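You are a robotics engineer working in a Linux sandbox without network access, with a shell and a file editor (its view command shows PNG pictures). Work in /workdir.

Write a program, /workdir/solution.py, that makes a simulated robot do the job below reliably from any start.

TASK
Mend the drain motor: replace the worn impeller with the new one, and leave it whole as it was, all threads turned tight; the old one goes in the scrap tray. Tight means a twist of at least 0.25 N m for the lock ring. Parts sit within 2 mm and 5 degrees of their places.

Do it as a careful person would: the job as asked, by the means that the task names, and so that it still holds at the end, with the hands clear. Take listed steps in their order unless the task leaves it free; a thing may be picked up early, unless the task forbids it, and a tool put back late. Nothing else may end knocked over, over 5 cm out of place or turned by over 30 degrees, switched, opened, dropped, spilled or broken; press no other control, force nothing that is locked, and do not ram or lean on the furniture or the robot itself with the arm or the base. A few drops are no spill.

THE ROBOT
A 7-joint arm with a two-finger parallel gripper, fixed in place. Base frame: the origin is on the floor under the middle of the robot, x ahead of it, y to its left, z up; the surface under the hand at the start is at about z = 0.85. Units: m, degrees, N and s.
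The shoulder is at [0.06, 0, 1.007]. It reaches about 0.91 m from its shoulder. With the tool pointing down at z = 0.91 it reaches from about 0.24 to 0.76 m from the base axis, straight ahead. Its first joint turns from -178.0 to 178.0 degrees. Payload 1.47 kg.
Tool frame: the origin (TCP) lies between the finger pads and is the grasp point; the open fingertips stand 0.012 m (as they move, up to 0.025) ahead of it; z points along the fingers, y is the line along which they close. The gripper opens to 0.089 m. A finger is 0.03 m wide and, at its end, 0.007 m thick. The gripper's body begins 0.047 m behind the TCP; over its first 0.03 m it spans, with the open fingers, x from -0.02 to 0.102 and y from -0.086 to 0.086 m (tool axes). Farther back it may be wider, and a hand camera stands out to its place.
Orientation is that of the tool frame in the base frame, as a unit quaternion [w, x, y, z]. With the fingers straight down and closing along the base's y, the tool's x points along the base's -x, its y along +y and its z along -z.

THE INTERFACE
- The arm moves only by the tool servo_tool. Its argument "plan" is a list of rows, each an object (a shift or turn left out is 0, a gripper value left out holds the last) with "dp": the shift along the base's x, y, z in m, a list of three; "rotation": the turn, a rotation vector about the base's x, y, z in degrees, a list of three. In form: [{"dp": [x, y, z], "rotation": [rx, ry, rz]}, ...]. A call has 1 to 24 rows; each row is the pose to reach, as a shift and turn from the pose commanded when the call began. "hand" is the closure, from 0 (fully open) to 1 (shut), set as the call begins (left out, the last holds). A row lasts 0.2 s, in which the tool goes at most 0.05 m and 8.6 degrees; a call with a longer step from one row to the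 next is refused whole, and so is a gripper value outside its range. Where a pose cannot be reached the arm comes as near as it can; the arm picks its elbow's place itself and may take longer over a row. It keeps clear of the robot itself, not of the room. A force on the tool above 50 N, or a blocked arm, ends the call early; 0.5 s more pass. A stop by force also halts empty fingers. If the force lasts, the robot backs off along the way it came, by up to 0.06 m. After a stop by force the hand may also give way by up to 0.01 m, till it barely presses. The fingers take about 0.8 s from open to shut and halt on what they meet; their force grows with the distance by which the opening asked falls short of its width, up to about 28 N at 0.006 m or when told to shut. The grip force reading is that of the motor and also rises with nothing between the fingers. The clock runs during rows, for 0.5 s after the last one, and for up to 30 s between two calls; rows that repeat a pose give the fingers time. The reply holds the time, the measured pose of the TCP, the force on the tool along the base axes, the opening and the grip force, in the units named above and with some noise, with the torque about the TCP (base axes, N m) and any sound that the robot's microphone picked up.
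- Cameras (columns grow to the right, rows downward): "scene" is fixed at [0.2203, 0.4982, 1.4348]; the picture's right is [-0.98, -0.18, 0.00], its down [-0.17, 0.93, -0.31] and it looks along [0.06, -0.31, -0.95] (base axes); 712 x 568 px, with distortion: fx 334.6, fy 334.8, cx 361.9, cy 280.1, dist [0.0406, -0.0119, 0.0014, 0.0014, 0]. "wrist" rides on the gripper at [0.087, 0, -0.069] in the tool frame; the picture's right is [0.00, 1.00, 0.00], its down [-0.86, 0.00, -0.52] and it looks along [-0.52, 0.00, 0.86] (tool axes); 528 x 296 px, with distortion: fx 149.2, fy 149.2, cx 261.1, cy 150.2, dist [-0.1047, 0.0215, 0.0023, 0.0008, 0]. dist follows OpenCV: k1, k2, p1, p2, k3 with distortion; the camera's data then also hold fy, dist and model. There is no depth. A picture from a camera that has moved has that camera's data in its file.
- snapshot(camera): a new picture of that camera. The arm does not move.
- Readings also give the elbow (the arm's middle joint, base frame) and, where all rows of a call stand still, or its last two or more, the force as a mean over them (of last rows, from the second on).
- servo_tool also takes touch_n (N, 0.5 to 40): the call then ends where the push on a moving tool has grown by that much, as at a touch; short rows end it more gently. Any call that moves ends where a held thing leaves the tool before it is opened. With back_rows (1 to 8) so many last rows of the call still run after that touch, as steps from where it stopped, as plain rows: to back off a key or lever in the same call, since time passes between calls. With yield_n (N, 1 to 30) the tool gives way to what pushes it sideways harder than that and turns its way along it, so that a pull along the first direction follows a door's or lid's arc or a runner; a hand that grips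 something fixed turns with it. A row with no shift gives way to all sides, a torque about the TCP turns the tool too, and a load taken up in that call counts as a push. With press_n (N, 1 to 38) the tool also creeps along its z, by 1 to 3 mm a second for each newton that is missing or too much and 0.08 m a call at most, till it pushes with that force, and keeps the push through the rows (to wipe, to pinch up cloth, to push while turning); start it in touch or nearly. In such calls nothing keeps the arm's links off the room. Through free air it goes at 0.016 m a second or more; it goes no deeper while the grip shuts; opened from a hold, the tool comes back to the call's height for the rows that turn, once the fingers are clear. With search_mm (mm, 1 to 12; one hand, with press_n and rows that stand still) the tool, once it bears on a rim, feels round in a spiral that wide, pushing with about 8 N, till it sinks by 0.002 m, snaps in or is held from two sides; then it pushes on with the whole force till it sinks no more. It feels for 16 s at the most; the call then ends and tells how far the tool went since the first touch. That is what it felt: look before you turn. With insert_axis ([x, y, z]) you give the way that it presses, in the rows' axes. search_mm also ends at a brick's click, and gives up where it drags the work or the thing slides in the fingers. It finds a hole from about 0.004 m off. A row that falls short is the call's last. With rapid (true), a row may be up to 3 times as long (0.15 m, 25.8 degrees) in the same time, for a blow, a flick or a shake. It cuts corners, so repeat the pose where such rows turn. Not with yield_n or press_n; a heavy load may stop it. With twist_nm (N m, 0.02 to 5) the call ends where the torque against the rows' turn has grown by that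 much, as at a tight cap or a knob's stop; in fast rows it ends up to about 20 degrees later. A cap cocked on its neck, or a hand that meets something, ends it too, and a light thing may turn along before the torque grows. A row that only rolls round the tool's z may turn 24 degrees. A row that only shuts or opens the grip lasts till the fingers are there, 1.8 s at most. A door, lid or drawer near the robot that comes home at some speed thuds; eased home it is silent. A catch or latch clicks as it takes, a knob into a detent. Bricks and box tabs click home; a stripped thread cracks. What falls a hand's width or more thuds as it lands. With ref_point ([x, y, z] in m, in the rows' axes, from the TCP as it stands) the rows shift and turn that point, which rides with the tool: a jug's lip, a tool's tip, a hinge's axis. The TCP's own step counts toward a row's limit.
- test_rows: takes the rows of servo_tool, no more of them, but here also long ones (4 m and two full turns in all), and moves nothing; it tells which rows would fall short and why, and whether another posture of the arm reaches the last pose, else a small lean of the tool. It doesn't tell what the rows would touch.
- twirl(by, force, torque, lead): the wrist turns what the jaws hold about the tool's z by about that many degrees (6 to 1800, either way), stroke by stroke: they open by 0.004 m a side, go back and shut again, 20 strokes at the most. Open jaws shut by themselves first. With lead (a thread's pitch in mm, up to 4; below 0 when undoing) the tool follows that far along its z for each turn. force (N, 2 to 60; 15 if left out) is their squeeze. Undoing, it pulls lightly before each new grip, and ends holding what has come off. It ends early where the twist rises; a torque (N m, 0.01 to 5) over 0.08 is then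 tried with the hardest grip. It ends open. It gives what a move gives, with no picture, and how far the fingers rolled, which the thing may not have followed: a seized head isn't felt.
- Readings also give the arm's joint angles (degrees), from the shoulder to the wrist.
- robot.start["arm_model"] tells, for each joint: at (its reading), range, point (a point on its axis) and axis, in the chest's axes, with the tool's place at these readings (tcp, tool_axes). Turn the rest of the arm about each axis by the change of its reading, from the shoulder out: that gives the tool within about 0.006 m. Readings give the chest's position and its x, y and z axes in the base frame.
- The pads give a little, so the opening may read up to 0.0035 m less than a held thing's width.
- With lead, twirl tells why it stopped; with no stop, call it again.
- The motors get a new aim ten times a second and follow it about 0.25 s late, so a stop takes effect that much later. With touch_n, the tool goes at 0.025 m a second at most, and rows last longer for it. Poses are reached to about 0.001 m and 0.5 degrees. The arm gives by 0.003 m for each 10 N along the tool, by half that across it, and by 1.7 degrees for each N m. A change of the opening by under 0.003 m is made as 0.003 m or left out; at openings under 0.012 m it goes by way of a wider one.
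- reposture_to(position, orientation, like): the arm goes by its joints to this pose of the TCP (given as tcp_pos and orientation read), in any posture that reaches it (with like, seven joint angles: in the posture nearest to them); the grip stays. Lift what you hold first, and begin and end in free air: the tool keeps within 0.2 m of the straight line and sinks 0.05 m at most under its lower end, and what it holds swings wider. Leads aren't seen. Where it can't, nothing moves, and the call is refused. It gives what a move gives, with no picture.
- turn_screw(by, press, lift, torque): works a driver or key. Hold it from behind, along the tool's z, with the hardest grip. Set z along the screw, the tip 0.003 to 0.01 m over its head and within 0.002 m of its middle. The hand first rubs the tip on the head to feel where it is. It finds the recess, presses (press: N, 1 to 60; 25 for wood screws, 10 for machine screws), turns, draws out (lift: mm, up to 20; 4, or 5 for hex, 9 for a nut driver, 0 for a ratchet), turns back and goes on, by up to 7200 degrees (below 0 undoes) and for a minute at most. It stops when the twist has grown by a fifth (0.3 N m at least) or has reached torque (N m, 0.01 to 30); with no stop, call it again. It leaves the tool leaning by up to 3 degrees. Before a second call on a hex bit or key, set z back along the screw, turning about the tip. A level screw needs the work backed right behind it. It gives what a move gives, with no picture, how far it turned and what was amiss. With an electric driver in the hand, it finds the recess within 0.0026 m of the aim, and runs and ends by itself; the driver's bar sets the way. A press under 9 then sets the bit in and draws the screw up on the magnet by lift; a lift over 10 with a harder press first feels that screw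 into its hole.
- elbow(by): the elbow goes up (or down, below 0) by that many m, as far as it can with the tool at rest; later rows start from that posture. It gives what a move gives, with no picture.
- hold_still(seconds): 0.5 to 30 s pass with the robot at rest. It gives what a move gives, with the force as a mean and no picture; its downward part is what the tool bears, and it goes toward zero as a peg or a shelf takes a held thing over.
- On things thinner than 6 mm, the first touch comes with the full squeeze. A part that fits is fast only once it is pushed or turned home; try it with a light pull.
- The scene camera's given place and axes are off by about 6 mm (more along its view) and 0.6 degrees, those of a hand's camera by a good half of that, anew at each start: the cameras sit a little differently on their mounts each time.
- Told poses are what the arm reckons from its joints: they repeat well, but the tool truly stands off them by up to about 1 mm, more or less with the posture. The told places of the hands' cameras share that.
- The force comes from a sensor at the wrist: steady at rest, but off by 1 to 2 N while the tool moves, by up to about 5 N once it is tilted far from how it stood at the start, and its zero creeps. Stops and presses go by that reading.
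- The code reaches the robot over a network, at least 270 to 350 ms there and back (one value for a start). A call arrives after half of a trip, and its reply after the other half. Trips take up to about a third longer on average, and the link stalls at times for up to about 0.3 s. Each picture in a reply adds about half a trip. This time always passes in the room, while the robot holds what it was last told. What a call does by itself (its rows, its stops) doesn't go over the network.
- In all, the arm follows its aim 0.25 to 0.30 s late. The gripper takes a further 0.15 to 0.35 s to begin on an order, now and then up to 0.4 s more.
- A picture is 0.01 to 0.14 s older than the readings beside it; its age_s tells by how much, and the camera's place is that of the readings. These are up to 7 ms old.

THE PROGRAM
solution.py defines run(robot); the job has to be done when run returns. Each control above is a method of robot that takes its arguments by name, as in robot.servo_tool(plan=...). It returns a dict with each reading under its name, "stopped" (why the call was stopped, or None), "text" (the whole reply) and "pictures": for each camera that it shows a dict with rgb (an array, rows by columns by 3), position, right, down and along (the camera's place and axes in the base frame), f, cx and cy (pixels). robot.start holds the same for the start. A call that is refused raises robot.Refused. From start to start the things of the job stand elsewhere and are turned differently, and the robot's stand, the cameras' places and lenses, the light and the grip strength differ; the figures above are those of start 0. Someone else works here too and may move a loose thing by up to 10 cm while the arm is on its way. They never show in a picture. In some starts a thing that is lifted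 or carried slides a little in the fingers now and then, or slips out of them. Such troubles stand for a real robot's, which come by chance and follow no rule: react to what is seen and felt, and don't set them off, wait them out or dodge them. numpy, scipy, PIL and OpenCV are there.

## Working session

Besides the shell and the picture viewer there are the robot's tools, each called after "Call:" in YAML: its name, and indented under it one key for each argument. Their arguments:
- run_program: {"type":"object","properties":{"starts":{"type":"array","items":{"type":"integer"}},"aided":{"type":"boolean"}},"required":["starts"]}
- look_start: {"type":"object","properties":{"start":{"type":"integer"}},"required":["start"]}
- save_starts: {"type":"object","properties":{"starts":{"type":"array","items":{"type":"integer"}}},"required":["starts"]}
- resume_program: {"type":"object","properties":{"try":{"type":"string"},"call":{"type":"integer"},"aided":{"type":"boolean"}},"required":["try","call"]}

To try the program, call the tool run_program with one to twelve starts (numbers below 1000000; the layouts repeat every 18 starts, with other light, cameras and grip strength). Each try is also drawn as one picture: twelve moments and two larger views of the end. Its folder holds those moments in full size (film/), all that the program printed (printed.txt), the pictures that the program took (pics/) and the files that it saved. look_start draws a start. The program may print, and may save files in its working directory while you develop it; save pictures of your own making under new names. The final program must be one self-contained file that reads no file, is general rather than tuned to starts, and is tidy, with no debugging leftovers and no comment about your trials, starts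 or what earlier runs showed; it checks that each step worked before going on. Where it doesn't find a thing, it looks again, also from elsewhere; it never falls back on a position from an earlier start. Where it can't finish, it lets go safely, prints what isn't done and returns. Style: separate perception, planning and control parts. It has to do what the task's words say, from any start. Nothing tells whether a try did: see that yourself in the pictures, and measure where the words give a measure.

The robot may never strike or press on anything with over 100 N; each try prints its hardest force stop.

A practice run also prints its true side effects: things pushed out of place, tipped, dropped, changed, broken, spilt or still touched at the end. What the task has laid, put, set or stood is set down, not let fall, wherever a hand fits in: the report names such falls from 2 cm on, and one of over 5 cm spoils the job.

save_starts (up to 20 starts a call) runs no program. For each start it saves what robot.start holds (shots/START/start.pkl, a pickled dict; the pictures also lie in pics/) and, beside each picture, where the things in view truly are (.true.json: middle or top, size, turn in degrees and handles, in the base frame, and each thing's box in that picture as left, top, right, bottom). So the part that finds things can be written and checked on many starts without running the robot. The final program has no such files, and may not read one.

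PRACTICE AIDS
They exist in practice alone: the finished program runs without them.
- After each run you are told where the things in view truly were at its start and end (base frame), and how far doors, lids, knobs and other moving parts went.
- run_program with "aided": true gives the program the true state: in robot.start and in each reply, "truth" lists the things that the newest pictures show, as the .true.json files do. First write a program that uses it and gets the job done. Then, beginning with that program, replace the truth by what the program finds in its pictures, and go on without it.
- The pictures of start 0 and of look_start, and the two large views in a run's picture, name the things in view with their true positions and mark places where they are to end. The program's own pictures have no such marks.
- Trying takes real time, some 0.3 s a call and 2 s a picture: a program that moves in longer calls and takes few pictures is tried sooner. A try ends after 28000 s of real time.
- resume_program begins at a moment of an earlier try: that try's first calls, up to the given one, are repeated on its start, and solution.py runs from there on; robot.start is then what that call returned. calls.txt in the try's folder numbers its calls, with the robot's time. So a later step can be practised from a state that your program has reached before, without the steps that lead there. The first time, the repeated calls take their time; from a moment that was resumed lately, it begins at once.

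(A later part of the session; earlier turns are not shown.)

```bash
cd /workdir && cat src/20_perception.py
```

```text
# ======================================================================================
# Perception
# ======================================================================================

# Ranges of log(red/green), log(blue/green) and log brightness, with the bench's wood as measure.
COLOURS = {
    "wood": ((0.02, 0.32), (-0.58, -0.17), (-0.7, 0.4)),
    "grey": ((-0.24, 0.01), (-0.03, 0.18), (-0.75, -0.05)),
    "green": ((-0.9, -0.27), (-0.25, 0.03), (-1.0, -0.05)),
    "blue": ((-1.6, -0.2), (0.3, 1.3), (-1.2, 0.8)),
    "orange": ((0.42, 1.2), (-1.0, -0.18), (-1.0, 0.6)),
    "red": ((0.95, 3.0), (-0.15, 0.5), (-1.0, 0.6)),
    "pale": ((-0.28, 0.05), (-0.1, 0.2), (-0.5, 0.7)),
    "white": ((-0.26, 0.06), (-0.16, 0.09), (-0.3, 0.8)),
    "brown": ((0.03, 0.45), (-0.62, -0.14), (-1.3, 0.0)),
}
WOOD_TINT = np.array([0.15, -0.34])


class View:
    """One picture, with the pose of the camera that took it."""

    def __init__(self, picture, camera):
        self.camera = camera
        self.focal = np.array([picture["f"], picture.get("fy", picture["f"])])
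        self.centre = np.array([picture["cx"], picture["cy"]])
        self.dist = np.array(picture.get("dist", np.zeros(5)), float)
        self.rgb = cv2.GaussianBlur(picture["rgb"].astype(np.float32), (0, 0), 0.55)
        self.clear = np.ones(self.rgb.shape[:2], np.float32)
        self.tones = self._tones()
        self.grain, self.noise = self._grain()

    def _tones(self):
        log = np.log(cv2.GaussianBlur(self.rgb, (0, 0), 0.6) + 4)
        tones = np.dstack([log[..., 0] - log[..., 1], log[..., 2] - log[..., 1], log.max(axis=2)])
        wood = (np.abs(tones[..., :2] - WOOD_TINT) < 0.17).all(axis=2)
        measure = np.median(tones[wood], axis=0) if wood.mean() > 0.02 else [*WOOD_TINT, 5.0]
        return (tones - measure + [*WOOD_TINT, 0]).astype(np.float32)

    def _grain(self):
        """The direction of the edge at each pixel, as the cosine and sine of twice its angle."""
        dx, dy = (cv2.Scharr(self.rgb, -1, *order) / 32 for order in ((1, 0), (0, 1)))
        xx, yy, xy = (dx * dx).sum(axis=2), (dy * dy).sum(axis=2), (dx * dy).sum(axis=2)
        noise = np.sqrt(np.percentile(xx + yy, 25))
        power = xx + yy + (2 * noise) ** 2 + (0.04 * self.rgb.mean()) ** 2
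        return np.dstack([(xx - yy) / power, 2 * xy / power]).astype(np.float32), noise

    def project(self, points, camera=None):
        seen = (camera or self.camera).into(points)
        x, y = (np.clip(seen[..., k] / np.maximum(seen[..., 2], 1e-3), -4, 4) for k in (0, 1))
        k1, k2, p1, p2, k3 = self.dist
        r2 = x * x + y * y
        bend = 1 + r2 * (k1 + r2 * (k2 + r2 * k3))
        return np.stack([x * bend + 2 * p1 * x * y + p2 * (r2 + 2 * x * x),
                         y * bend + p1 * (r2 + 2 * y * y) + 2 * p2 * x * y],
                        axis=-1) * self.focal + self.centre

    @staticmethod
    def sample(image, pixels, method=cv2.INTER_LINEAR):
        grid = np.clip(pixels, -9, 9999).astype(np.float32).reshape(-1, pixels.shape[-2], 2)
        return cv2.remap(image, grid, None, method).reshape(pixels.shape[:-1] + image.shape[2:])

    def mask(self, points):
        """Disregards what lies behind a body, given as points on it."""
        points = points[self.camera.into(points)[:, 2] > 5 * MM]
        if len(points) > 2:
            hull = cv2.convexHull(np.round(self.project(points)).astype(np.int32))
            cv2.fillConvexPoly(self.clear, hull, 0)
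            cv2.polylines(self.clear, [hull], True, 0, 3)

    def shows(self, colour):
        """An image that is 1 where the picture has that colour."""
        low, high = np.array(COLOURS[colour], np.float32).T
        return np.clip(0.5 + np.minimum(self.tones - low, high - self.tones).min(axis=2) / 0.06, 0, 1)

    def outline(self, shape, pose, spacing=1.5):
        """A shape's visible edge points, so many pixels apart, and their normals in the picture."""
        distance = np.linalg.norm(pose.out(shape.bounds.middle) - self.camera.p)
        points, tangents = shape.edges(pose, self.camera.p, spacing * distance / self.focal[0])
        along = unit(self.project(pose.out(points + 0.1 * MM * tangents))
                     - self.project(pose.out(points)))
        return points, np.c_[-along[:, 1], along[:, 0]]

    def agreement(self, points, normals):
        """For each point, how well the picture has an edge with that normal: -1 to 1."""
        pixels = self.project(points)
        doubled = np.c_[normals[:, 0] ** 2 - normals[:, 1] ** 2, 2 * normals.prod(axis=1)]
        clear = self.sample(self.clear, pixels)
        return (self.sample(self.grain, pixels) * doubled).sum(axis=-1) * clear, clear

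    def nearest_edges(self, pixels, normals, reach):
        """Where the picture has an edge along each normal, and how much to trust it."""
        steps = np.arange(-reach - 1, reach + 1.01, 0.25)
        sideways = np.c_[normals[:, 1], -normals[:, 0]]
        lines = pixels[:, None] + steps[:, None] * normals[:, None]
        profile = sum(self.sample(self.rgb, lines + k * sideways[:, None], cv2.INTER_CUBIC)
                      for k in (-0.8, 0, 0.8)) / 3
        slope, steps = np.linalg.norm(profile[:, 4:] - profile[:, :-4], axis=2), steps[2:-2]
        before, here, after = slope[:, :-2], slope[:, 1:-1], slope[:, 2:]
        merit = here * (here >= before) * (here >= after) * np.exp(-(steps[1:-1] / reach) ** 2)
        best = np.arange(len(pixels)), merit.argmax(axis=1)
        before, here, after = before[best], here[best], after[best]
        offset = steps[1:-1][best[1]] + 0.125 * (before - after) / np.minimum(
            before - 2 * here + after, -1e-6)
        trust = here ** 2 / (here ** 2 + (4 * self.noise + 4) ** 2) * (merit[best] > 0)
        trust *= self.sample(self.clear, lines).min(axis=1) > 0.99
        return pixels + np.clip(offset, -reach, reach)[:, None] * normals, trust


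def sweep(views, shape, pose, shifts):
    """For each shift of a pose, how well the pictures bear out a shape there:
    about 0.7 where it is, and 0 on average elsewhere."""
    agreed, seen, whole = np.zeros(len(shifts)), np.zeros(len(shifts)), 1
    for view in views:
        points, normals = view.outline(shape, pose)
        if len(points):
            agreement, clear = view.agreement(pose.out(points) + shifts[:, None], normals)
            agreed, seen = agreed + agreement.sum(axis=1), seen + clear.sum(axis=1)
            whole += len(points)
    return agreed / np.maximum(seen, 0.5 * whole)


def match(views, shape, pose):
    return float(sweep(views, shape, pose, np.zeros((1, 3)))[0])


def square(half, step):
    """A level grid of shifts, rows by columns."""
    line = np.arange(-round(half / step), round(half / step) + 1) * step
    return np.dstack([*np.meshgrid(line, line), np.zeros((len(line),) * 2)])


def slid(views, shape, pose, shifts):
    """The pose after the best of these shifts."""
    shifts = shifts.reshape(-1, 3)
    return pose.shifted(shifts[sweep(views, shape, pose, shifts).argmax()])


def nudged(pose, step):
    """A pose shifted by step[:3] (mm) and turned about its own axes by step[3:] (degrees)."""
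    return Pose(pose.p + step[:3] * MM,
                pose.R @ Rotation.from_rotvec(step[3:], degrees=True).as_matrix())


def fit(views, shape, pose, slack, mount_slack=(0,) * 6, hints=()):
    """Lays a shape's edges on those of the pictures. The slacks tell how far the pose and the
    camera's mount may be off, as in nudged; hints tell where each picture alone has the shape.
    Gives the pose and the correction of the mount."""
    slack = np.array([*slack, *mount_slack], float)
    free = slack > 0

    def unpack(x):
        step = np.zeros(12)
        step[free] = x * slack[free]
        return nudged(pose, step[:6]), nudged(Pose([0, 0, 0]), step[6:])

    def misfit(x, pairs, scale):
        place, mount = unpack(x)
        gaps = [((view.project(place.out(points), view.camera @ mount) - targets) * normals).sum(1)
                for view, points, normals, targets, _ in pairs]
        gaps, trust = np.concatenate(gaps), np.concatenate([pair[-1] for pair in pairs])
        return np.r_[np.sign(gaps) * np.sqrt(trust * np.log1p((gaps / scale) ** 2)), x]

    x = np.zeros(free.sum())
    for reach in (2.5, 2, 1.5, 1.2, 1.2):
        place, mount = unpack(x)
        pairs = []
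        for view, guess in zip(views, hints or [place] * len(views)):
            points, normals = view.outline(shape, guess)
            if len(points):
                pixels = view.project(guess.out(points), view.camera @ mount)
                pairs.append((view, points, normals, *view.nearest_edges(pixels, normals, reach)))
        if pairs:
            x = least_squares(misfit, x, args=(pairs, 3.0 if hints else 0.5), method="lm",
                              max_nfev=8 * len(x)).x
        hints = ()
    return unpack(x)


def chart(views, colours, points):
    """How much of any of these colours the pictures show at points on a surface, 0 to 1."""
    total = seen = 0.0
    for view in views:
        pixels = view.project(points)
        clear = view.sample(view.clear, pixels)
        shown = np.max([view.shows(colour) for colour in colours], axis=0)
        total, seen = total + clear * view.sample(shown, pixels), seen + clear
    return total / np.maximum(seen, 1)


def find_slab(views, slab, colours, ground, centre, half, allowed=None):
    """Finds a flat oblong of some colours on a ground of others, on the level of centre.
    Gives its pose and a score of up to 1."""
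    cell = slab.half[:2].max() / 50
    points = centre + square(half + slab.radius, cell)
    layers = np.dstack([chart(views, names, points) for names in (colours, ground)])
    layers = (layers * (allowed(points)[..., None] if allowed else 1)).astype(np.float32)
    inner = 2 * np.round(slab.half[:2] / cell).astype(int) + 1
    middle, best = len(layers) // 2, (-np.inf, None)
    for yaw in range(0, 180, 2):
        spin = cv2.getRotationMatrix2D((middle, middle), yaw, 1)
        turned = cv2.warpAffine(layers, spin, layers.shape[:2])
        inside, with_rim = (cv2.boxFilter(turned, -1, size.tolist(), normalize=False,
                                          borderType=cv2.BORDER_CONSTANT)
                            for size in (inner, inner + 24))
        score = (2 * inside[..., 0] - inside[..., 1] - with_rim[..., 0]) / inner.prod()
        _, top, _, (col, row) = cv2.minMaxLoc(score)
        if top > best[0]:
            R = turn(UP, yaw)
            best = top, Pose(centre + R @ [col - middle, row - middle, 0] * cell, R)
    return best[1], best[0]


def find_board(views, centre):
    """The board's top, with y toward its far edge, or None."""
    board, score = find_slab(views, BOARD, ["grey", "green"], ["wood"], centre, 0.5)
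    if score > 0.3:
        return board.spun(0 if board.R[:, 1] @ board.p > 0 else 180)


def near_board(board, beyond=0.03):
    """A test for places on the board or on the bench round it, short of what stands behind it."""
    def allowed(points):
        x, y = np.moveaxis(board.into(points)[..., :2], -1, 0)
        return (np.abs(x) < BOARD.half[0] + 0.15) & (y < BOARD.half[1] + beyond) & (y > -0.38)
    return allowed


def find_tray(views, board):
    tray, score = find_slab(views, TRAY, ["red"], ["grey", "wood"], board.p + 14 * MM * UP,
                            0.38, near_board(board))
    if score > 0.7:
        return tray.stood_at(board.p[2])


def turned_motor(views, motor):
    """The motor, turned about its head till its coil and its base lie on their colours."""
    coil = COIL.skin(4 * MM)
    base = BASE.skin(8 * MM) * [0.93, 0.9, 1]
    coil = coil[coil[:, 2] == coil[:, 2].max()]
    base = base[(base[:, 2] == base[:, 2].max()) & (PLATE.distance(base) > 10 * MM)]
    poses = [motor.spun(yaw) for yaw in range(0, 360, 3)]
    scores = sum(chart(views, [colour], np.array([pose.out(points) for pose in poses])).mean(axis=1)
                 for colour, points in (("blue", coil), ("green", base)))
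    shape = Shape([BASE, COIL], [STACK, HEAD])
    return max((poses[scores.argmax()].spun(yaw) for yaw in range(-10, 11, 2)),
               key=lambda pose: match(views, shape, pose))


def find_motor(views, board, parts):
    """The motor by its green base, borne out by the edges of base and head, or None."""
    base, score = find_slab(views, BASE, ["green"], ["wood"], board.p + 6 * MM * UP,
                            0.35, near_board(board))
    shape = motor_shape(parts)
    poses = [slid(views, shape, base.stood_at(board.p[2]).spun(yaw), square(40 * MM, 2 * MM))
             for yaw in range(0, 360, 30)]
    motor = turned_motor(views, max(poses, key=lambda pose: match(views, shape, pose)))
    motor = fit(views, shape, motor, (5, 5, 0, 0, 0, 8))[0]
    if score > 0.08 and match(views, shape, motor) > 0.3:
        return motor


def settle_motor(views, guess, parts):
    """The motor's pose from close by: its turn by the base, its place by the head."""
    guess = fit(views, motor_shape(parts), guess, (3, 3, 0, 0, 0, 8))[0]
    return fit(views, head_shape(parts), guess, (3, 3, 0, 0, 0, 0))[0]


def motor_stands(view, motor, parts, tolerance):
    """Whether a view shows the motor where it is thought to be."""
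    seen = settle_motor([view], motor, parts)
    return level_gap(seen.p, motor.p) < tolerance and match([view], head_shape(parts), seen) > 0.35


def sits(views, part, seat):
    """Whether the views show a part in its seat. Of an impeller only the hub shows there."""
    shape = Shape([Lathe(HUB_SECTION)]) if part in (WORN, NEW) else part.shape
    seen = fit(views, shape, seat, (2, 2, 3, 3, 3, 0))[0]
    off = np.linalg.norm(seen.out(shape.bounds.middle) - seat.out(shape.bounds.middle))
    return off < 1.8 * MM and seen.tilt < 6 and match(views, shape, seen) > 0.4


def colour_share(views, part, pose):
    """How much of the place where a part is thought to be has the part's colour."""
    return float(chart(views, [part.colour], pose.out(part.body)).mean())


def halo(view, part, pose):
    """Points that lie just round a part in the picture."""
    middle = pose.out(part.shape.bounds.middle)
    circle = np.array([heading(angle) for angle in range(0, 360, 20)])
    return middle + 1.15 * part.shape.bounds.radius * circle @ swing(UP, view.camera.p - middle).T


def candidates(view, part, centre, half, floor, turns):
    """Scores and poses in which one picture may show a part, the likeliest first. The function
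    floor gives the height of what lies under a place, and NaN where the part is not sought."""
    tinted = cv2.GaussianBlur(view.shows(part.colour) * view.clear, (0, 0), 2.5)
    untinted = cv2.GaussianBlur((1 - view.shows(part.colour)) * view.clear, (0, 0), 2.5)
    tile, found = 16 * MM, []
    for corner in (centre + square(half, 2 * tile)).reshape(-1, 3):
        step = np.linalg.norm(corner - view.camera.p) * 1.6 / view.focal[0]
        spots = corner + square(tile, step).reshape(-1, 3)
        spots[:, 2] = floor(spots)
        spots = spots[np.isfinite(spots[:, 2])]
        if len(spots):
            spots = spots[view.sample(tinted, view.project(spots + 12 * MM * UP)) > 0.15]
        for R in turns if len(spots) else ():
            pose, shifts = part.shape.resting(R, spots.mean(axis=0)), spots - spots.mean(axis=0)
            inside = view.sample(tinted, view.project(pose.out(part.body) + shifts[:, None]))
            around = view.sample(untinted, view.project(halo(view, part, pose) + shifts[:, None]))
            scores = (sweep([view], part.shape, pose, shifts) - 0.08 * (pose.tilt > 45)
                      + 0.4 * (inside.mean(axis=1) + around.mean(axis=1) - 1))
            found.append((scores.max(), pose.shifted(shifts[scores.argmax()])))
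    return sorted(found, key=lambda entry: -entry[0])


def measure(views, part, pose):
    """Settles a part's pose from pictures taken from several sides. Gives it and its score."""
    ray = unit(pose.p - views[0].camera.p)
    pose = slid(views, part.shape, pose, np.outer(np.arange(-25, 25.1, 1.5) * MM, ray))
    pose = fit(views, part.shape, pose, (5, 5, 5, 8, 8, 0))[0]
    return pose, match(views, part.shape, pose) * min(1, colour_share(views, part, pose) / 0.5)


def stands_out(view, part, pose):
    """Whether a view has a part's edges at this pose, and other tones round it than on it."""
    own = np.median(view.sample(view.tones, view.project(pose.out(part.body))), axis=0)
    around = view.project(halo(view, part, pose))
    differs = np.linalg.norm((view.sample(view.tones, around) - own) * [1, 1, 0.6], axis=1) > 0.15
    clear = view.sample(view.clear, around)
    return match([view], part.shape, pose) > 0.4 and differs @ clear > 0.65 * clear.sum()


def vane_angle(views, pose):
    """The turn about an upright impeller's axis that lays its x axis on one of the six vanes."""
    angles = np.radians(np.arange(0, 360, 2.0))
    spokes = np.outer(np.linspace(9, 15.5, 6), np.exp(1j * angles))
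    points = np.dstack([spokes.real, spokes.imag, np.full(spokes.shape, 12.5)]) * MM
    ridge = np.zeros(len(angles))
    for view in views:
        bright = view.sample(view.rgb, view.project(pose.out(points))).sum(axis=2)
        bright -= (np.roll(bright, 6, axis=1) + np.roll(bright, -6, axis=1)) / 2
        behind = hidden_by(NEW.shape.solids[0], points.reshape(-1, 3), pose.into(view.camera.p))
        ridge += (bright * ~behind.reshape(bright.shape)).sum(axis=0)
    return float(np.degrees(np.angle(ridge @ np.exp(6j * angles))) / 6) - VANE_SWEEP


def find_part(views, part, guess, floor):
    """A part's pose from close pictures, at or near a guess and in any attitude, or None."""
    pose, score = measure(views, part, slid(views, part.shape, guess, square(8 * MM, 1.5 * MM)))
    if score < 0.76 or level_gap(pose.p, guess.p) > 0.02:
        turns, found = attitudes((0, 30, 58, 87, 112, 140, 180), step=24), [(pose, score)]
        for k, view in enumerate(views):
            found += [measure(views[k:] + views[:k], part, option)
                      for _, option in candidates(view, part, guess.p, 0.04, floor, turns)[:4]]
        pose, _ = max(found, key=lambda entry: entry[1])
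        upended = pose @ Pose(2 * part.shape.bounds.middle, turn([1, 0, 0], 180))
        pose, score = max(found + [measure(views, part, upended)], key=lambda entry: entry[1])
    if score < (0.45 if all(stands_out(view, part, pose) for view in views) else 0.62):
        return None
    ground = floor(pose.p[None])[0]
    if pose.tilt < 7 and abs(pose.p[2] - ground) < 2.5 * MM:
        pose = fit(views, part.shape, pose.stood_at(ground), (5, 5, 0, 0, 0, 0))[0]
        if part is NEW:
            pose = pose.spun(vane_angle(views, pose))
    return pose


def has_slid(view, part, hold):
    """Whether a view shows the held part higher or lower between the fingers than its hold."""
    slides = np.arange(-12, 12, 0.2) * MM
    scores = sweep([view], part.shape, view.tool @ hold, np.outer(slides, view.tool.axis))
    return scores.max() > 0.3 and abs(slides[scores.argmax()]) > 1.8 * MM


def scan(view, part, centre, half, floor, tried):
    """The likeliest pose of a part in a picture from afar, but for places tried, or None."""
    turns = attitudes((0, 30, 85, 112, 180), step=40)
    for score, pose in candidates(view, part, centre, half, floor, turns):
        if score > 0.45 and all(level_gap(pose.p, place) > 0.03 for place in tried):
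            return pose


def bare_spots(views, centre, colour):
    """Places round centre, on its level, that have nothing but one colour within 5 cm."""
    points = centre + square(0.3, 4 * MM)
    shown = chart(views, [colour], points).astype(np.float32)
    bare = cv2.blur(shown, (25, 25), borderType=cv2.BORDER_CONSTANT) > 0.985
    return points[::3, ::3][bare[::3, ::3]]


class WristCamera:
    """Turns the wrist camera's pictures into views. Its place is reckoned from the tool's,
    with the correction of its mount that the calibration finds."""

    def __init__(self):
        right = [0, 1, 0]
        self.nominal = Pose(CAMERA_PLACE, np.c_[right, np.cross(CAMERA_AXIS, right), CAMERA_AXIS])
        self.correction = Pose([0, 0, 0])

    def view(self, picture, tcp, opening):
        axes = np.c_[picture["right"], picture["down"], picture["along"]]
        tool = Pose(tcp, axes @ self.nominal.R.T)
        view = View(picture, tool @ self.nominal @ self.correction)
        view.tool = tool
        for box in hand_boxes(opening):
            view.mask(tool.out(box.skin(10 * MM)))
        return view

    def calibrate(self, views, shape, pose):
        """Corrects the mount from views all round a shape at a known height. Gives its pose."""
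        hints = [slid([view], shape, pose, square(18 * MM, 1.2 * MM)) for view in views]
        pose, step = fit(views, shape, pose, (10, 10, 0, 0, 0, 0), (3, 3, 3, 0.5, 0.5, 0.5), hints)
        self.correction = self.correction @ step
        for view in views:
            view.camera = view.camera @ step
        return pose
```

```bash
cd /workdir && cat src/30_planning.py src/40_control.py
```

```text
# ======================================================================================
# Planning
# ======================================================================================

SHOULDER = np.array([0.06, 0.0, 1.007])
BENCH_HEIGHT = 0.85
DOWNWARD = np.diag([-1.0, 1.0, -1.0])
EASY_ROLL = -70
TRAVEL_MARGIN = 15 * MM


class Setback(Exception):
    """A step did not go as planned; it can be tried again after a fresh look."""


def azimuth(point):
    return bearing(point - SHOULDER)


def tool_down(position, yaw):
    """The fingers straight down, the camera looking along the heading yaw."""
    return Pose(position, turn(UP, yaw) @ DOWNWARD)


def lean(tool):
    return 180 - tool.tilt


def roll(tool):
    """The tool's yaw counted from the arm's azimuth. It runs from -360 to 0,
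    which are the two stops of the last joint."""
    yaw = bearing(-swing(tool.axis, -UP) @ tool.R[:, 0])
    return (yaw - azimuth(tool.p)) % 360 - 360


def awkwardness(tool, yaw):
    return abs(wrap(roll(tool) + azimuth(tool.p) - yaw)) / 20 + lean(tool) / 10


def reachable(tool):
    wrist = tool.p - 0.247 * tool.axis - SHOULDER
    level = np.hypot(wrist[0], wrist[1])
    outward = abs(wrap(bearing(tool.axis) - azimuth(tool.p))) < 45
    return (level > 0.22 and np.linalg.norm(wrist) > 0.27 and np.hypot(level - 0.076, wrist[2]) < 0.64
            and lean(tool) < (76 if outward else 42) and -342 < roll(tool) < -18)


def line(start, goal, step=0.035, turn_step=7.5):
    """Poses on the straight way to a goal, turning the way round that the wrist can go."""
    lean_a, lean_b = (Rotation.from_matrix(swing(-UP, end.axis)).as_rotvec() for end in (start, goal))
    yaw_a, yaw_b = (roll(end) + azimuth(end.p) for end in (start, goal))
    turning = abs(yaw_b - yaw_a) + np.degrees(np.linalg.norm(lean_b - lean_a))
    count = int(max(np.linalg.norm(goal.p - start.p) / step, turning / turn_step)) + 1
    return [Pose(start.p + s * (goal.p - start.p),
                 Rotation.from_rotvec(lean_a + s * (lean_b - lean_a)).as_matrix()
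                 @ turn(UP, yaw_a + s * (yaw_b - yaw_a)) @ DOWNWARD)
            for s in np.arange(1, count + 1) / count]


def hand_points(opening):
    """Points all over the hand and the wrist, in the tool frame."""
    return np.vstack([box.skin(10 * MM if box.high[2] > 0 else 22 * MM)
                      for box in hand_boxes(opening) + [CAMERA_BODY]] + [WRIST_BODY.skin(25 * MM)])


def gripping(part, pitch, spin, depth):
    """The tool's pose in a part's frame as it grips the part. Pitched, its fingers reach
    across the part's axis by up to depth."""
    R, across = turn(UP, spin) @ turn([0, 1, 0], pitch) @ DOWNWARD, abs(np.sin(np.radians(pitch)))
    grip = part.grip(pitch)
    height = np.interp(abs(pitch), grip.pitches, grip.heights)
    return Pose(height * UP - (finger_reach(grip.width) - depth * across) * R[:, 2], R)


class World:
    """What is known to stand on the bench, and where the hand fits in between."""

    def __init__(self, board, motor):
        self.board, self.motor, self.tray = board, motor, None
        self.mounted = [WORN, COVER, RING]
        self.loose = {}

    @property
    def bench_height(self):
        return self.board.p[2] + BOARD.low[2]

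    def seat(self, part):
        return self.motor.shifted(part.seat * UP)

    def pose_of(self, part):
        return self.seat(part) if part in self.mounted else self.loose.get(part)

    @property
    def head_top(self):
        solids = MOTOR_SOLIDS[-1:] + [part.seated for part in self.mounted]
        return self.motor.p[2] + max(solid.section[:, 1].max() for solid in solids)

    def rise(self, part):
        """How far a part has to be lifted from its seat to clear the motor's head."""
        return self.head_top - self.seat(part).p[2]

    def on_axis(self, pose):
        """Whether a part with this pose sits on the motor's head."""
        return level_gap(pose.p, self.motor.p) < 8 * MM and pose.tilt < 15

    def out_of_the_way(self, part):
        pose = self.loose.get(part)
        return bool(pose) and level_gap(pose.p, self.motor.p) > 0.1

    def floor(self, points):
        """The height of what a part would lie on at these places; NaN off the working area."""
        heights = np.where(near_board(self.board, 0)(points), self.bench_height, np.nan)
        tops = [(self.board, BOARD, 0), (self.tray, TRAY, TRAY_FLOOR)]
        tops += [(self.motor, box, box.high[2]) for box in (BASE, PLATE, STACK, COIL, HEAD)]
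        for pose, box, top in tops:
            if pose:
                over = (np.abs(pose.into(points) - box.middle) < box.half)[..., :2].all(axis=-1)
                heights[over] = pose.p[2] + top
        return heights

    def under(self, point):
        """An upright pose on whatever lies under a point."""
        return Pose(at_height(point, np.fmax(self.floor(point[None])[0], self.bench_height)))

    def obstacles(self, skip=()):
        """Solids and their poses. Behind the board stands the leaflet, leaning back,
        and higher up the rest of the workshop."""
        far_edge = self.board @ Pose([0, BOARD.high[1], BOARD.low[2]])
        solids = [(Box((-900, -900, -100), (900, 900, 0)), far_edge), (BOARD, self.board),
                  (Box((-900, 0, -50), (900, 300, 400)), far_edge @ Pose([0, 0, 0], turn([1, 0, 0], -18))),
                  (Box((-900, 50, 300), (900, 300, 900)), far_edge)]
        solids += [(solid, self.motor) for solid in MOTOR_SOLIDS]
        solids += [(solid, self.tray) for solid in TRAY_SOLIDS if self.tray]
        for part in PARTS:
            if part not in skip and self.pose_of(part):
                solids += [(solid, self.pose_of(part))
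                           for solid in part.shape.solids + part.shape.rough]
        return solids

    def clearance(self, points, skip=()):
        """How near the points come to anything, up to 5 cm."""
        least = 0.05
        for solid, pose in self.obstacles(skip):
            local = pose.into(points)
            local = local[np.linalg.norm(local - solid.middle, axis=1) < solid.radius + least]
            if len(local):
                least = min(least, solid.distance(local).min())
        return least

    def route(self, start, goal, body):
        """A way to the goal that lifts the body (points in the tool frame) over what is between."""
        poses = [start] + line(start, goal, step=0.02)
        lifts = []
        for pose in poses:
            room = []
            for lift in np.arange(0, 0.2, 0.008):
                room.append(self.clearance(pose.out(body) + lift * UP))
                if room[-1] >= TRAVEL_MARGIN:
                    break
            if max(room) < 4 * MM:
                raise Setback("there is no free way for the hand")
            lifts.append(0.008 * np.argmax(room))
        heights = np.array([pose.p[2] for pose in poses]) + lifts
        path = [start]
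        for k, pose in enumerate(poses):
            height = heights[max(k - 2, 0):k + 3].max()
            path += line(path[-1], Pose(at_height(pose.p, height), pose.R))
        return path[1:] + line(path[-1], goal)

    def in_sight(self, tool, target):
        """Whether the motor leaves the wrist camera a free view of a target."""
        eye = tool.out(CAMERA_PLACE)
        ray = target + np.outer(np.linspace(0.25, 1, 16), eye - target)
        solids = MOTOR_SOLIDS + [part.seated for part in self.mounted]
        return level_gap(target, self.motor.p) < 0.04 or all(
            solid.distance(self.motor.into(ray)).min() > 10 * MM for solid in solids)

    def viewpoints(self, target, body, holding):
        """Two poses for close looks at a target from sides that differ well, or none."""
        options = []
        for side in range(-25, -336, -15):
            yaw = azimuth(target) + side
            for height, ahead in itertools.product((0.04, 0.06, 0.085, 0.12, 0.16),
                                                   (0.04,) if holding else (0, -0.03, 0.04)):
                tool = tool_down(target + height * UP + ahead * heading(yaw), yaw)
                if (reachable(tool) and self.in_sight(tool, target)
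                        and self.clearance(tool.out(body)) >= TRAVEL_MARGIN):
                    options.append((height + abs(ahead) + 0.0003 * abs(side - EASY_ROLL), side, tool))
                    break
        pairs = [(a[0] + b[0] + 0.002 * max(0, 90 - abs(wrap(a[1] - b[1]))), (a[2], b[2]))
                 for a, b in itertools.combinations(options, 2)]
        return min(pairs, key=lambda pair: pair[0])[1] if pairs else ()

    def rest(self):
        """A pose before the motor, high over the bench and clear of everything."""
        direction = azimuth(self.motor.p)
        return tool_down(SHOULDER + 0.38 * heading(direction) + 0.12 * UP, direction + EASY_ROLL)

    def circuit(self, body):
        """Poses round the motor, at various distances, from which to calibrate the camera."""
        for side, height, ahead in ((-25, 0.15, 0), (-70, 0.15, 0.05), (-115, 0.145, 0),
                                    (-160, 0.19, 0), (-205, 0.16, -0.02)):
            yaw = azimuth(self.motor.p) + side
            tool = tool_down(self.motor.p + height * UP + ahead * heading(yaw), yaw)
            if reachable(tool) and self.clearance(tool.out(body)) > 8 * MM:
                yield tool

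    def lookouts(self, near, body):
        """Poses for overviews: of a place from two sides, then along the whole board."""
        along = [self.board.out([x, -0.05, 0]) for x in (0.15, -0.15, 0.3, -0.3)]
        for place, side in zip([near, near] + along, itertools.cycle((-40, -110))):
            for distance in np.arange(min(level_gap(place, SHOULDER), 0.55), 0.28, -0.03):
                point = at_height(SHOULDER + distance * heading(azimuth(place)), self.board.p[2] + 0.21)
                tool = tool_down(point, azimuth(place) + side)
                if reachable(tool) and self.clearance(tool.out(body)) > 0.03:
                    yield tool
                    break

    def ring_grip(self):
        """Where the TCP stands when it grips the lock ring in its seat."""
        return self.seat(RING).out(gripping(RING, 0, 0, 0).p)

    def stroke(self):
        """The lowest and highest roll between which the hand can turn on the lock ring."""
        point = self.ring_grip()
        body = hand_points(RING.grip().opening)
        body, best = body[body[:, 2] < -25 * MM], (-24, -24)
        for high in range(-24, -300, -10):
            low = high + 10
            while low > high - 120 and low > -320 and self.clearance(
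                    tool_down(point, azimuth(point) + low - 10).out(body), [RING]) > 8 * MM:
                low -= 10
            if high - low > best[1] - best[0]:
                best = low, high
            if high - low == 120:
                break
        if best[1] - best[0] < 40:
            raise Setback("there is no room to turn the lock ring")
        return best

    def best_tool(self, options, body, skip, least):
        """Of (tool pose, cost) options, the one that weighs room against cost best, or None."""
        best, lowest = None, np.inf
        for tool, cost in sorted(options, key=lambda option: option[1]):
            if cost >= lowest:
                break
            if reachable(tool) and reachable(tool.shifted(-0.05 * tool.axis)):
                if self.clearance(tool.out(body), skip) >= least:
                    upper = tool.out(body[body[:, 2] < -10 * MM])
                    cost += max(0, 20 - self.clearance(upper, skip) / MM)
                    if cost < lowest:
                        best, lowest = tool, cost
        return best

    def grasp(self, part, yaw):
        """A tool pose that takes a part, along its axis if it can, with the yaw as near as may
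        be. Failing that it is pitched, best so that the camera is on top once the part stands."""
        pose = self.pose_of(part)
        rounds = [(part.grip(), [0], [0])] + [
            (grip, [pitch for pitch in range(-170, 180, 10) if part.grip(pitch) is grip], (8, 6, 4))
            for grip in part.grips]
        for grip, pitches, depths in rounds:
            options = []
            for pitch, spin, depth in itertools.product(pitches, range(0, 360, 10), depths):
                tool = pose @ gripping(part, pitch, spin, depth * MM)
                if lean(tool) < 42:
                    options.append((tool, awkwardness(tool, yaw) + 0.4 * abs(pitch)
                                    + 30 * (pitch < -30) - 2 * depth))
            tool = self.best_tool(options, hand_points(grip.opening), [part], 1.2 * MM)
            if tool:
                return tool

    def crowding(self, point):
        """How much the motor, the leaflet and steps in the floor hem a place in; 0 if not at all."""
        round_it = self.floor(point + square(0.04, 0.01).reshape(-1, 3))
        return (np.mean(round_it != self.under(point).p[2])
                + 10 * max(0, 0.13 - level_gap(point, self.motor.p))
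                + 10 * max(0, self.board.into(point)[1] - 0.02))

    def escapes(self, part):
        """Level shifts that a loose part has room for, those that lead into the open first."""
        pose = self.loose[part]
        skin, middle = pose.out(part.shape.skin) + 3 * MM * UP, pose.out(part.shape.bounds.middle)
        ways = [length * heading(angle) for angle in range(0, 360, 20) for length in (0.04, 0.06, 0.09)]
        for way in sorted(ways, key=lambda way: self.crowding(middle + way) + 2 * np.linalg.norm(way)):
            if self.crowding(middle + way) < self.crowding(middle) and all(
                    self.clearance(skin + s * way, [part]) > -MM for s in (0.1, 0.25, 0.5, 0.75, 1)):
                yield way

    def pushing(self, part, yaw):
        """A pose of the shut hand beside a loose part and a shift that pushes it out, or None."""
        pose, body = self.loose[part], hand_points(0)
        foot = at_height(pose.out(part.shape.bounds.middle), pose.out(part.shape.skin)[:, 2].min())
        leans = [np.eye(3)] + [turn(heading(side), 25) for side in range(0, 360, 90)]
        for way in self.escapes(part):
            options = []
            for tipped, spin, back, height in itertools.product(leans, range(0, 360, 30),
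                                                                (22, 28, 35, 44), (6, 13)):
                R = tipped @ turn(UP, bearing(way) + spin) @ DOWNWARD
                tool = Pose(foot + (height * UP - back * unit(way)) * MM - finger_reach(0) * R[:, 2], R)
                options.append((awkwardness(tool, yaw) + back + 2 * height
                                + 15 * abs(R[:, 0] @ unit(way)), tool))
            for _, tool in sorted(options, key=lambda option: option[0]):
                if (reachable(tool) and self.clearance(tool.out(body)) > 1.5 * MM
                        and self.clearance(tool.out(body) - 0.02 * tool.axis) > 1.5 * MM
                        and all(self.clearance(tool.out(body) + s * way, [part]) > MM
                                for s in (0.25, 0.5, 0.75, 1))):
                    return tool, way

    def placing(self, part, hold, places, yaw, period=10):
        """A tool pose that gives a held part one of these poses (the earlier, the better),
        turned about its own axis as is handiest, best by a multiple of the period; or None."""
        options = []
        for (rank, place), spin in itertools.product(enumerate(places), range(0, 360, 10)):
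            tool = place.spun(spin) @ hold.inverse()
            if lean(tool) < 76:
                options.append((tool, awkwardness(tool, yaw) + 5 * rank / len(places)
                                + 8 * (spin % period > 0)))
        return self.best_tool(options, hand_points(part.grip(lean(hold)).opening), [part], 0.5 * MM)

    def setting_down(self, part, hold, spots, yaw):
        """A tool pose that puts a held part on one of the spots, as upright as the hold allows."""
        for tilt in part.tilts:
            places = [part.shape.resting(R, spot) for spot in spots for R in attitudes([tilt])]
            tool = self.placing(part, hold, places, yaw)
            if tool:
                return tool

    def parking(self, view):
        """A few bare places on the bench near the motor, with room for the hand all round."""
        spots = np.vstack([bare_spots([view], at_height(self.motor.p, self.bench_height), "wood"),
                           bare_spots([view], self.motor.p, "grey")])
        spots = spots[np.abs(self.floor(spots) - spots[:, 2]) < 2 * MM]
        body, chosen = hand_points(0.08), []
        for spot in sorted(spots, key=lambda spot: level_gap(spot, self.motor.p)
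                           + 2 * max(0, abs(level_gap(spot, SHOULDER) - 0.47) - 0.1)):
            tool = tool_down(spot + 0.025 * UP, azimuth(spot) + EASY_ROLL)
            if (len(chosen) < 16 and level_gap(spot, self.motor.p) > 0.14
                    and all(level_gap(spot, other) > 0.05 for other in chosen)
                    and all(level_gap(spot, pose.p) > 0.095 for pose in self.loose.values())
                    and reachable(tool)
                    and self.clearance(tool.out(body[body[:, 2] < -10 * MM])) > 0.02):
                chosen.append(spot)
        return chosen

    def tray_spots(self):
        return [self.tray.out([0, y, TRAY_FLOOR]) for y in (0, 0.022, -0.022)]

    def in_tray(self, pose):
        local = self.tray.into(pose.out(WORN.shape.bounds.middle))
        return (np.abs(local[:2]) < TRAY.half[:2] - 10 * MM).all() and local[2] < 25 * MM


# ======================================================================================
# Control
# ======================================================================================

FULL_OPENING = 0.089
STILL = {"dp": [0.0, 0.0, 0.0]}


class Slip(Setback):
    """A part has left the fingers."""

    def __init__(self, part, pose):
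        super().__init__(f"the {part.name} slipped out of the fingers")
        self.part, self.pose = part, pose


class Arm:
    """Moves the tool, keeping track of the pose last commanded and of what the fingers hold."""

    def __init__(self, robot):
        self.robot, self.reading = robot, robot.start
        self.pose = self.measured
        self.part = self.hold = None

    @property
    def measured(self):
        w, x, y, z = self.reading["orientation"]
        return Pose(self.reading["tcp_pos"], Rotation.from_quat([x, y, z, w]).as_matrix())

    @property
    def opening(self):
        return self.reading["gripper_width"]

    @property
    def grip(self):
        return self.part.grip(lean(self.hold))

    def body(self):
        """Points on the hand and on what it holds, in the tool frame."""
        carried = [self.hold.out(self.part.shape.skin)] if self.part else []
        return np.vstack([hand_points(self.opening)] + carried)

    def call(self, control, **arguments):
        try:
            self.reading = control(**arguments)
        except self.robot.Refused as refusal:
            self.pose = self.measured
            raise Setback(f"the robot refused a move ({refusal})") from None

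    def servo(self, rows, **options):
        """One call of the servo. Tells whether it ran to its end."""
        self.call(self.robot.servo_tool, plan=rows, **options)
        if self.reading["stopped"] or "press_n" in options:
            self.pose = self.measured
        if self.part and (self.opening < self.grip.width - 5 * MM
                          or "left the tool" in (self.reading["stopped"] or "")):
            part, self.part = self.part, None
            raise Slip(part, self.measured @ self.hold)
        return not self.reading["stopped"]

    def follow(self, path, **options):
        """Runs through poses. Tells whether the last was reached."""
        while path:
            leg, path = path[:21], path[21:]
            rows = [{"dp": (pose.p - self.pose.p).tolist(),
                     "rotation": Rotation.from_matrix(pose.R @ self.pose.R.T)
                     .as_rotvec(degrees=True).tolist()} for pose in leg]
            self.pose = leg[-1]
            if not self.servo(rows + ([] if path else rows[-1:]), **options):
                return False
            if (np.linalg.norm(self.measured.p - self.pose.p) > 8 * MM
                    or self.measured.angle_to(self.pose) > 5):
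                self.pose = self.measured
                return False
        return True

    def travel(self, path):
        """Follows a path through free air, and takes half of what it misses by into account."""
        if not self.follow(path):
            raise Setback("the arm did not get where it was sent")
        self.pose = self.pose.halfway_to(self.measured)

    def move(self, goal, step=0.02):
        self.travel(line(self.pose, goal, step))

    def rise(self, height):
        """Goes up as far as it can, and meanwhile toward the middle of the arm's reach."""
        ease = np.clip(0.42 - level_gap(self.pose.p, SHOULDER), -height, height)
        goal = self.pose.shifted(height * UP + ease * heading(azimuth(self.pose.p)))
        self.follow(line(self.pose, goal, step=0.01))

    def back_off(self, distance):
        """Draws the hand back along the fingers, or upward where the arm cannot go that way."""
        if not self.follow(line(self.pose, self.pose.shifted(-distance * self.pose.axis), 0.01)):
            self.rise(distance)

    def feel(self, goal, newtons):
        """Moves gently toward a goal. Tells whether the tool touched something on the way."""
        self.follow(line(self.pose, goal, step=2.5 * MM), touch_n=newtons)
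        return bool(self.reading["stopped"])

    def feel_for_hole(self):
        self.servo([STILL] * 4, press_n=8, search_mm=4)

    def set_opening(self, width):
        self.part = None
        self.servo([STILL], hand=float(np.clip(1 - width / FULL_OPENING, 0, 1)))

    def close_on(self, part, grip):
        self.set_opening(0)
        if abs(self.opening - grip.width) > 3 * MM:
            self.set_opening(grip.opening)
            raise Setback(f"the fingers did not close on the {part.name}")

    def twist(self, degrees, pitch, rate, **options):
        """Turns the tool about the vertical at so many degrees a row, following a thread.
        Gives how far it turned."""
        start = self.pose
        goal = Pose(start.p + degrees / 360 * pitch * UP, turn(UP, degrees) @ start.R)
        self.follow(line(start, goal, turn_step=rate), **options)
        return roll(self.pose) - roll(start)

    @property
    def torque(self):
        """The clockwise torque that the tool puts on what it grips."""
        return self.reading["ft_torque"][2]

    def unfold(self, goal):
        """Goes to a pose by the joints, into the plain posture with the elbow up."""
        x, y, z, w = Rotation.from_matrix(goal.R).as_quat().tolist()
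        posture = [azimuth(goal.p), 5, 0, 90, 0, 85, -180 - roll(goal)]
        self.call(self.robot.reposture_to, position=goal.p.tolist(), orientation=[w, x, y, z],
                  like=posture)
        self.pose = self.measured

    def picture(self):
        return self.robot.snapshot(camera="wrist")["pictures"]["wrist"]
```

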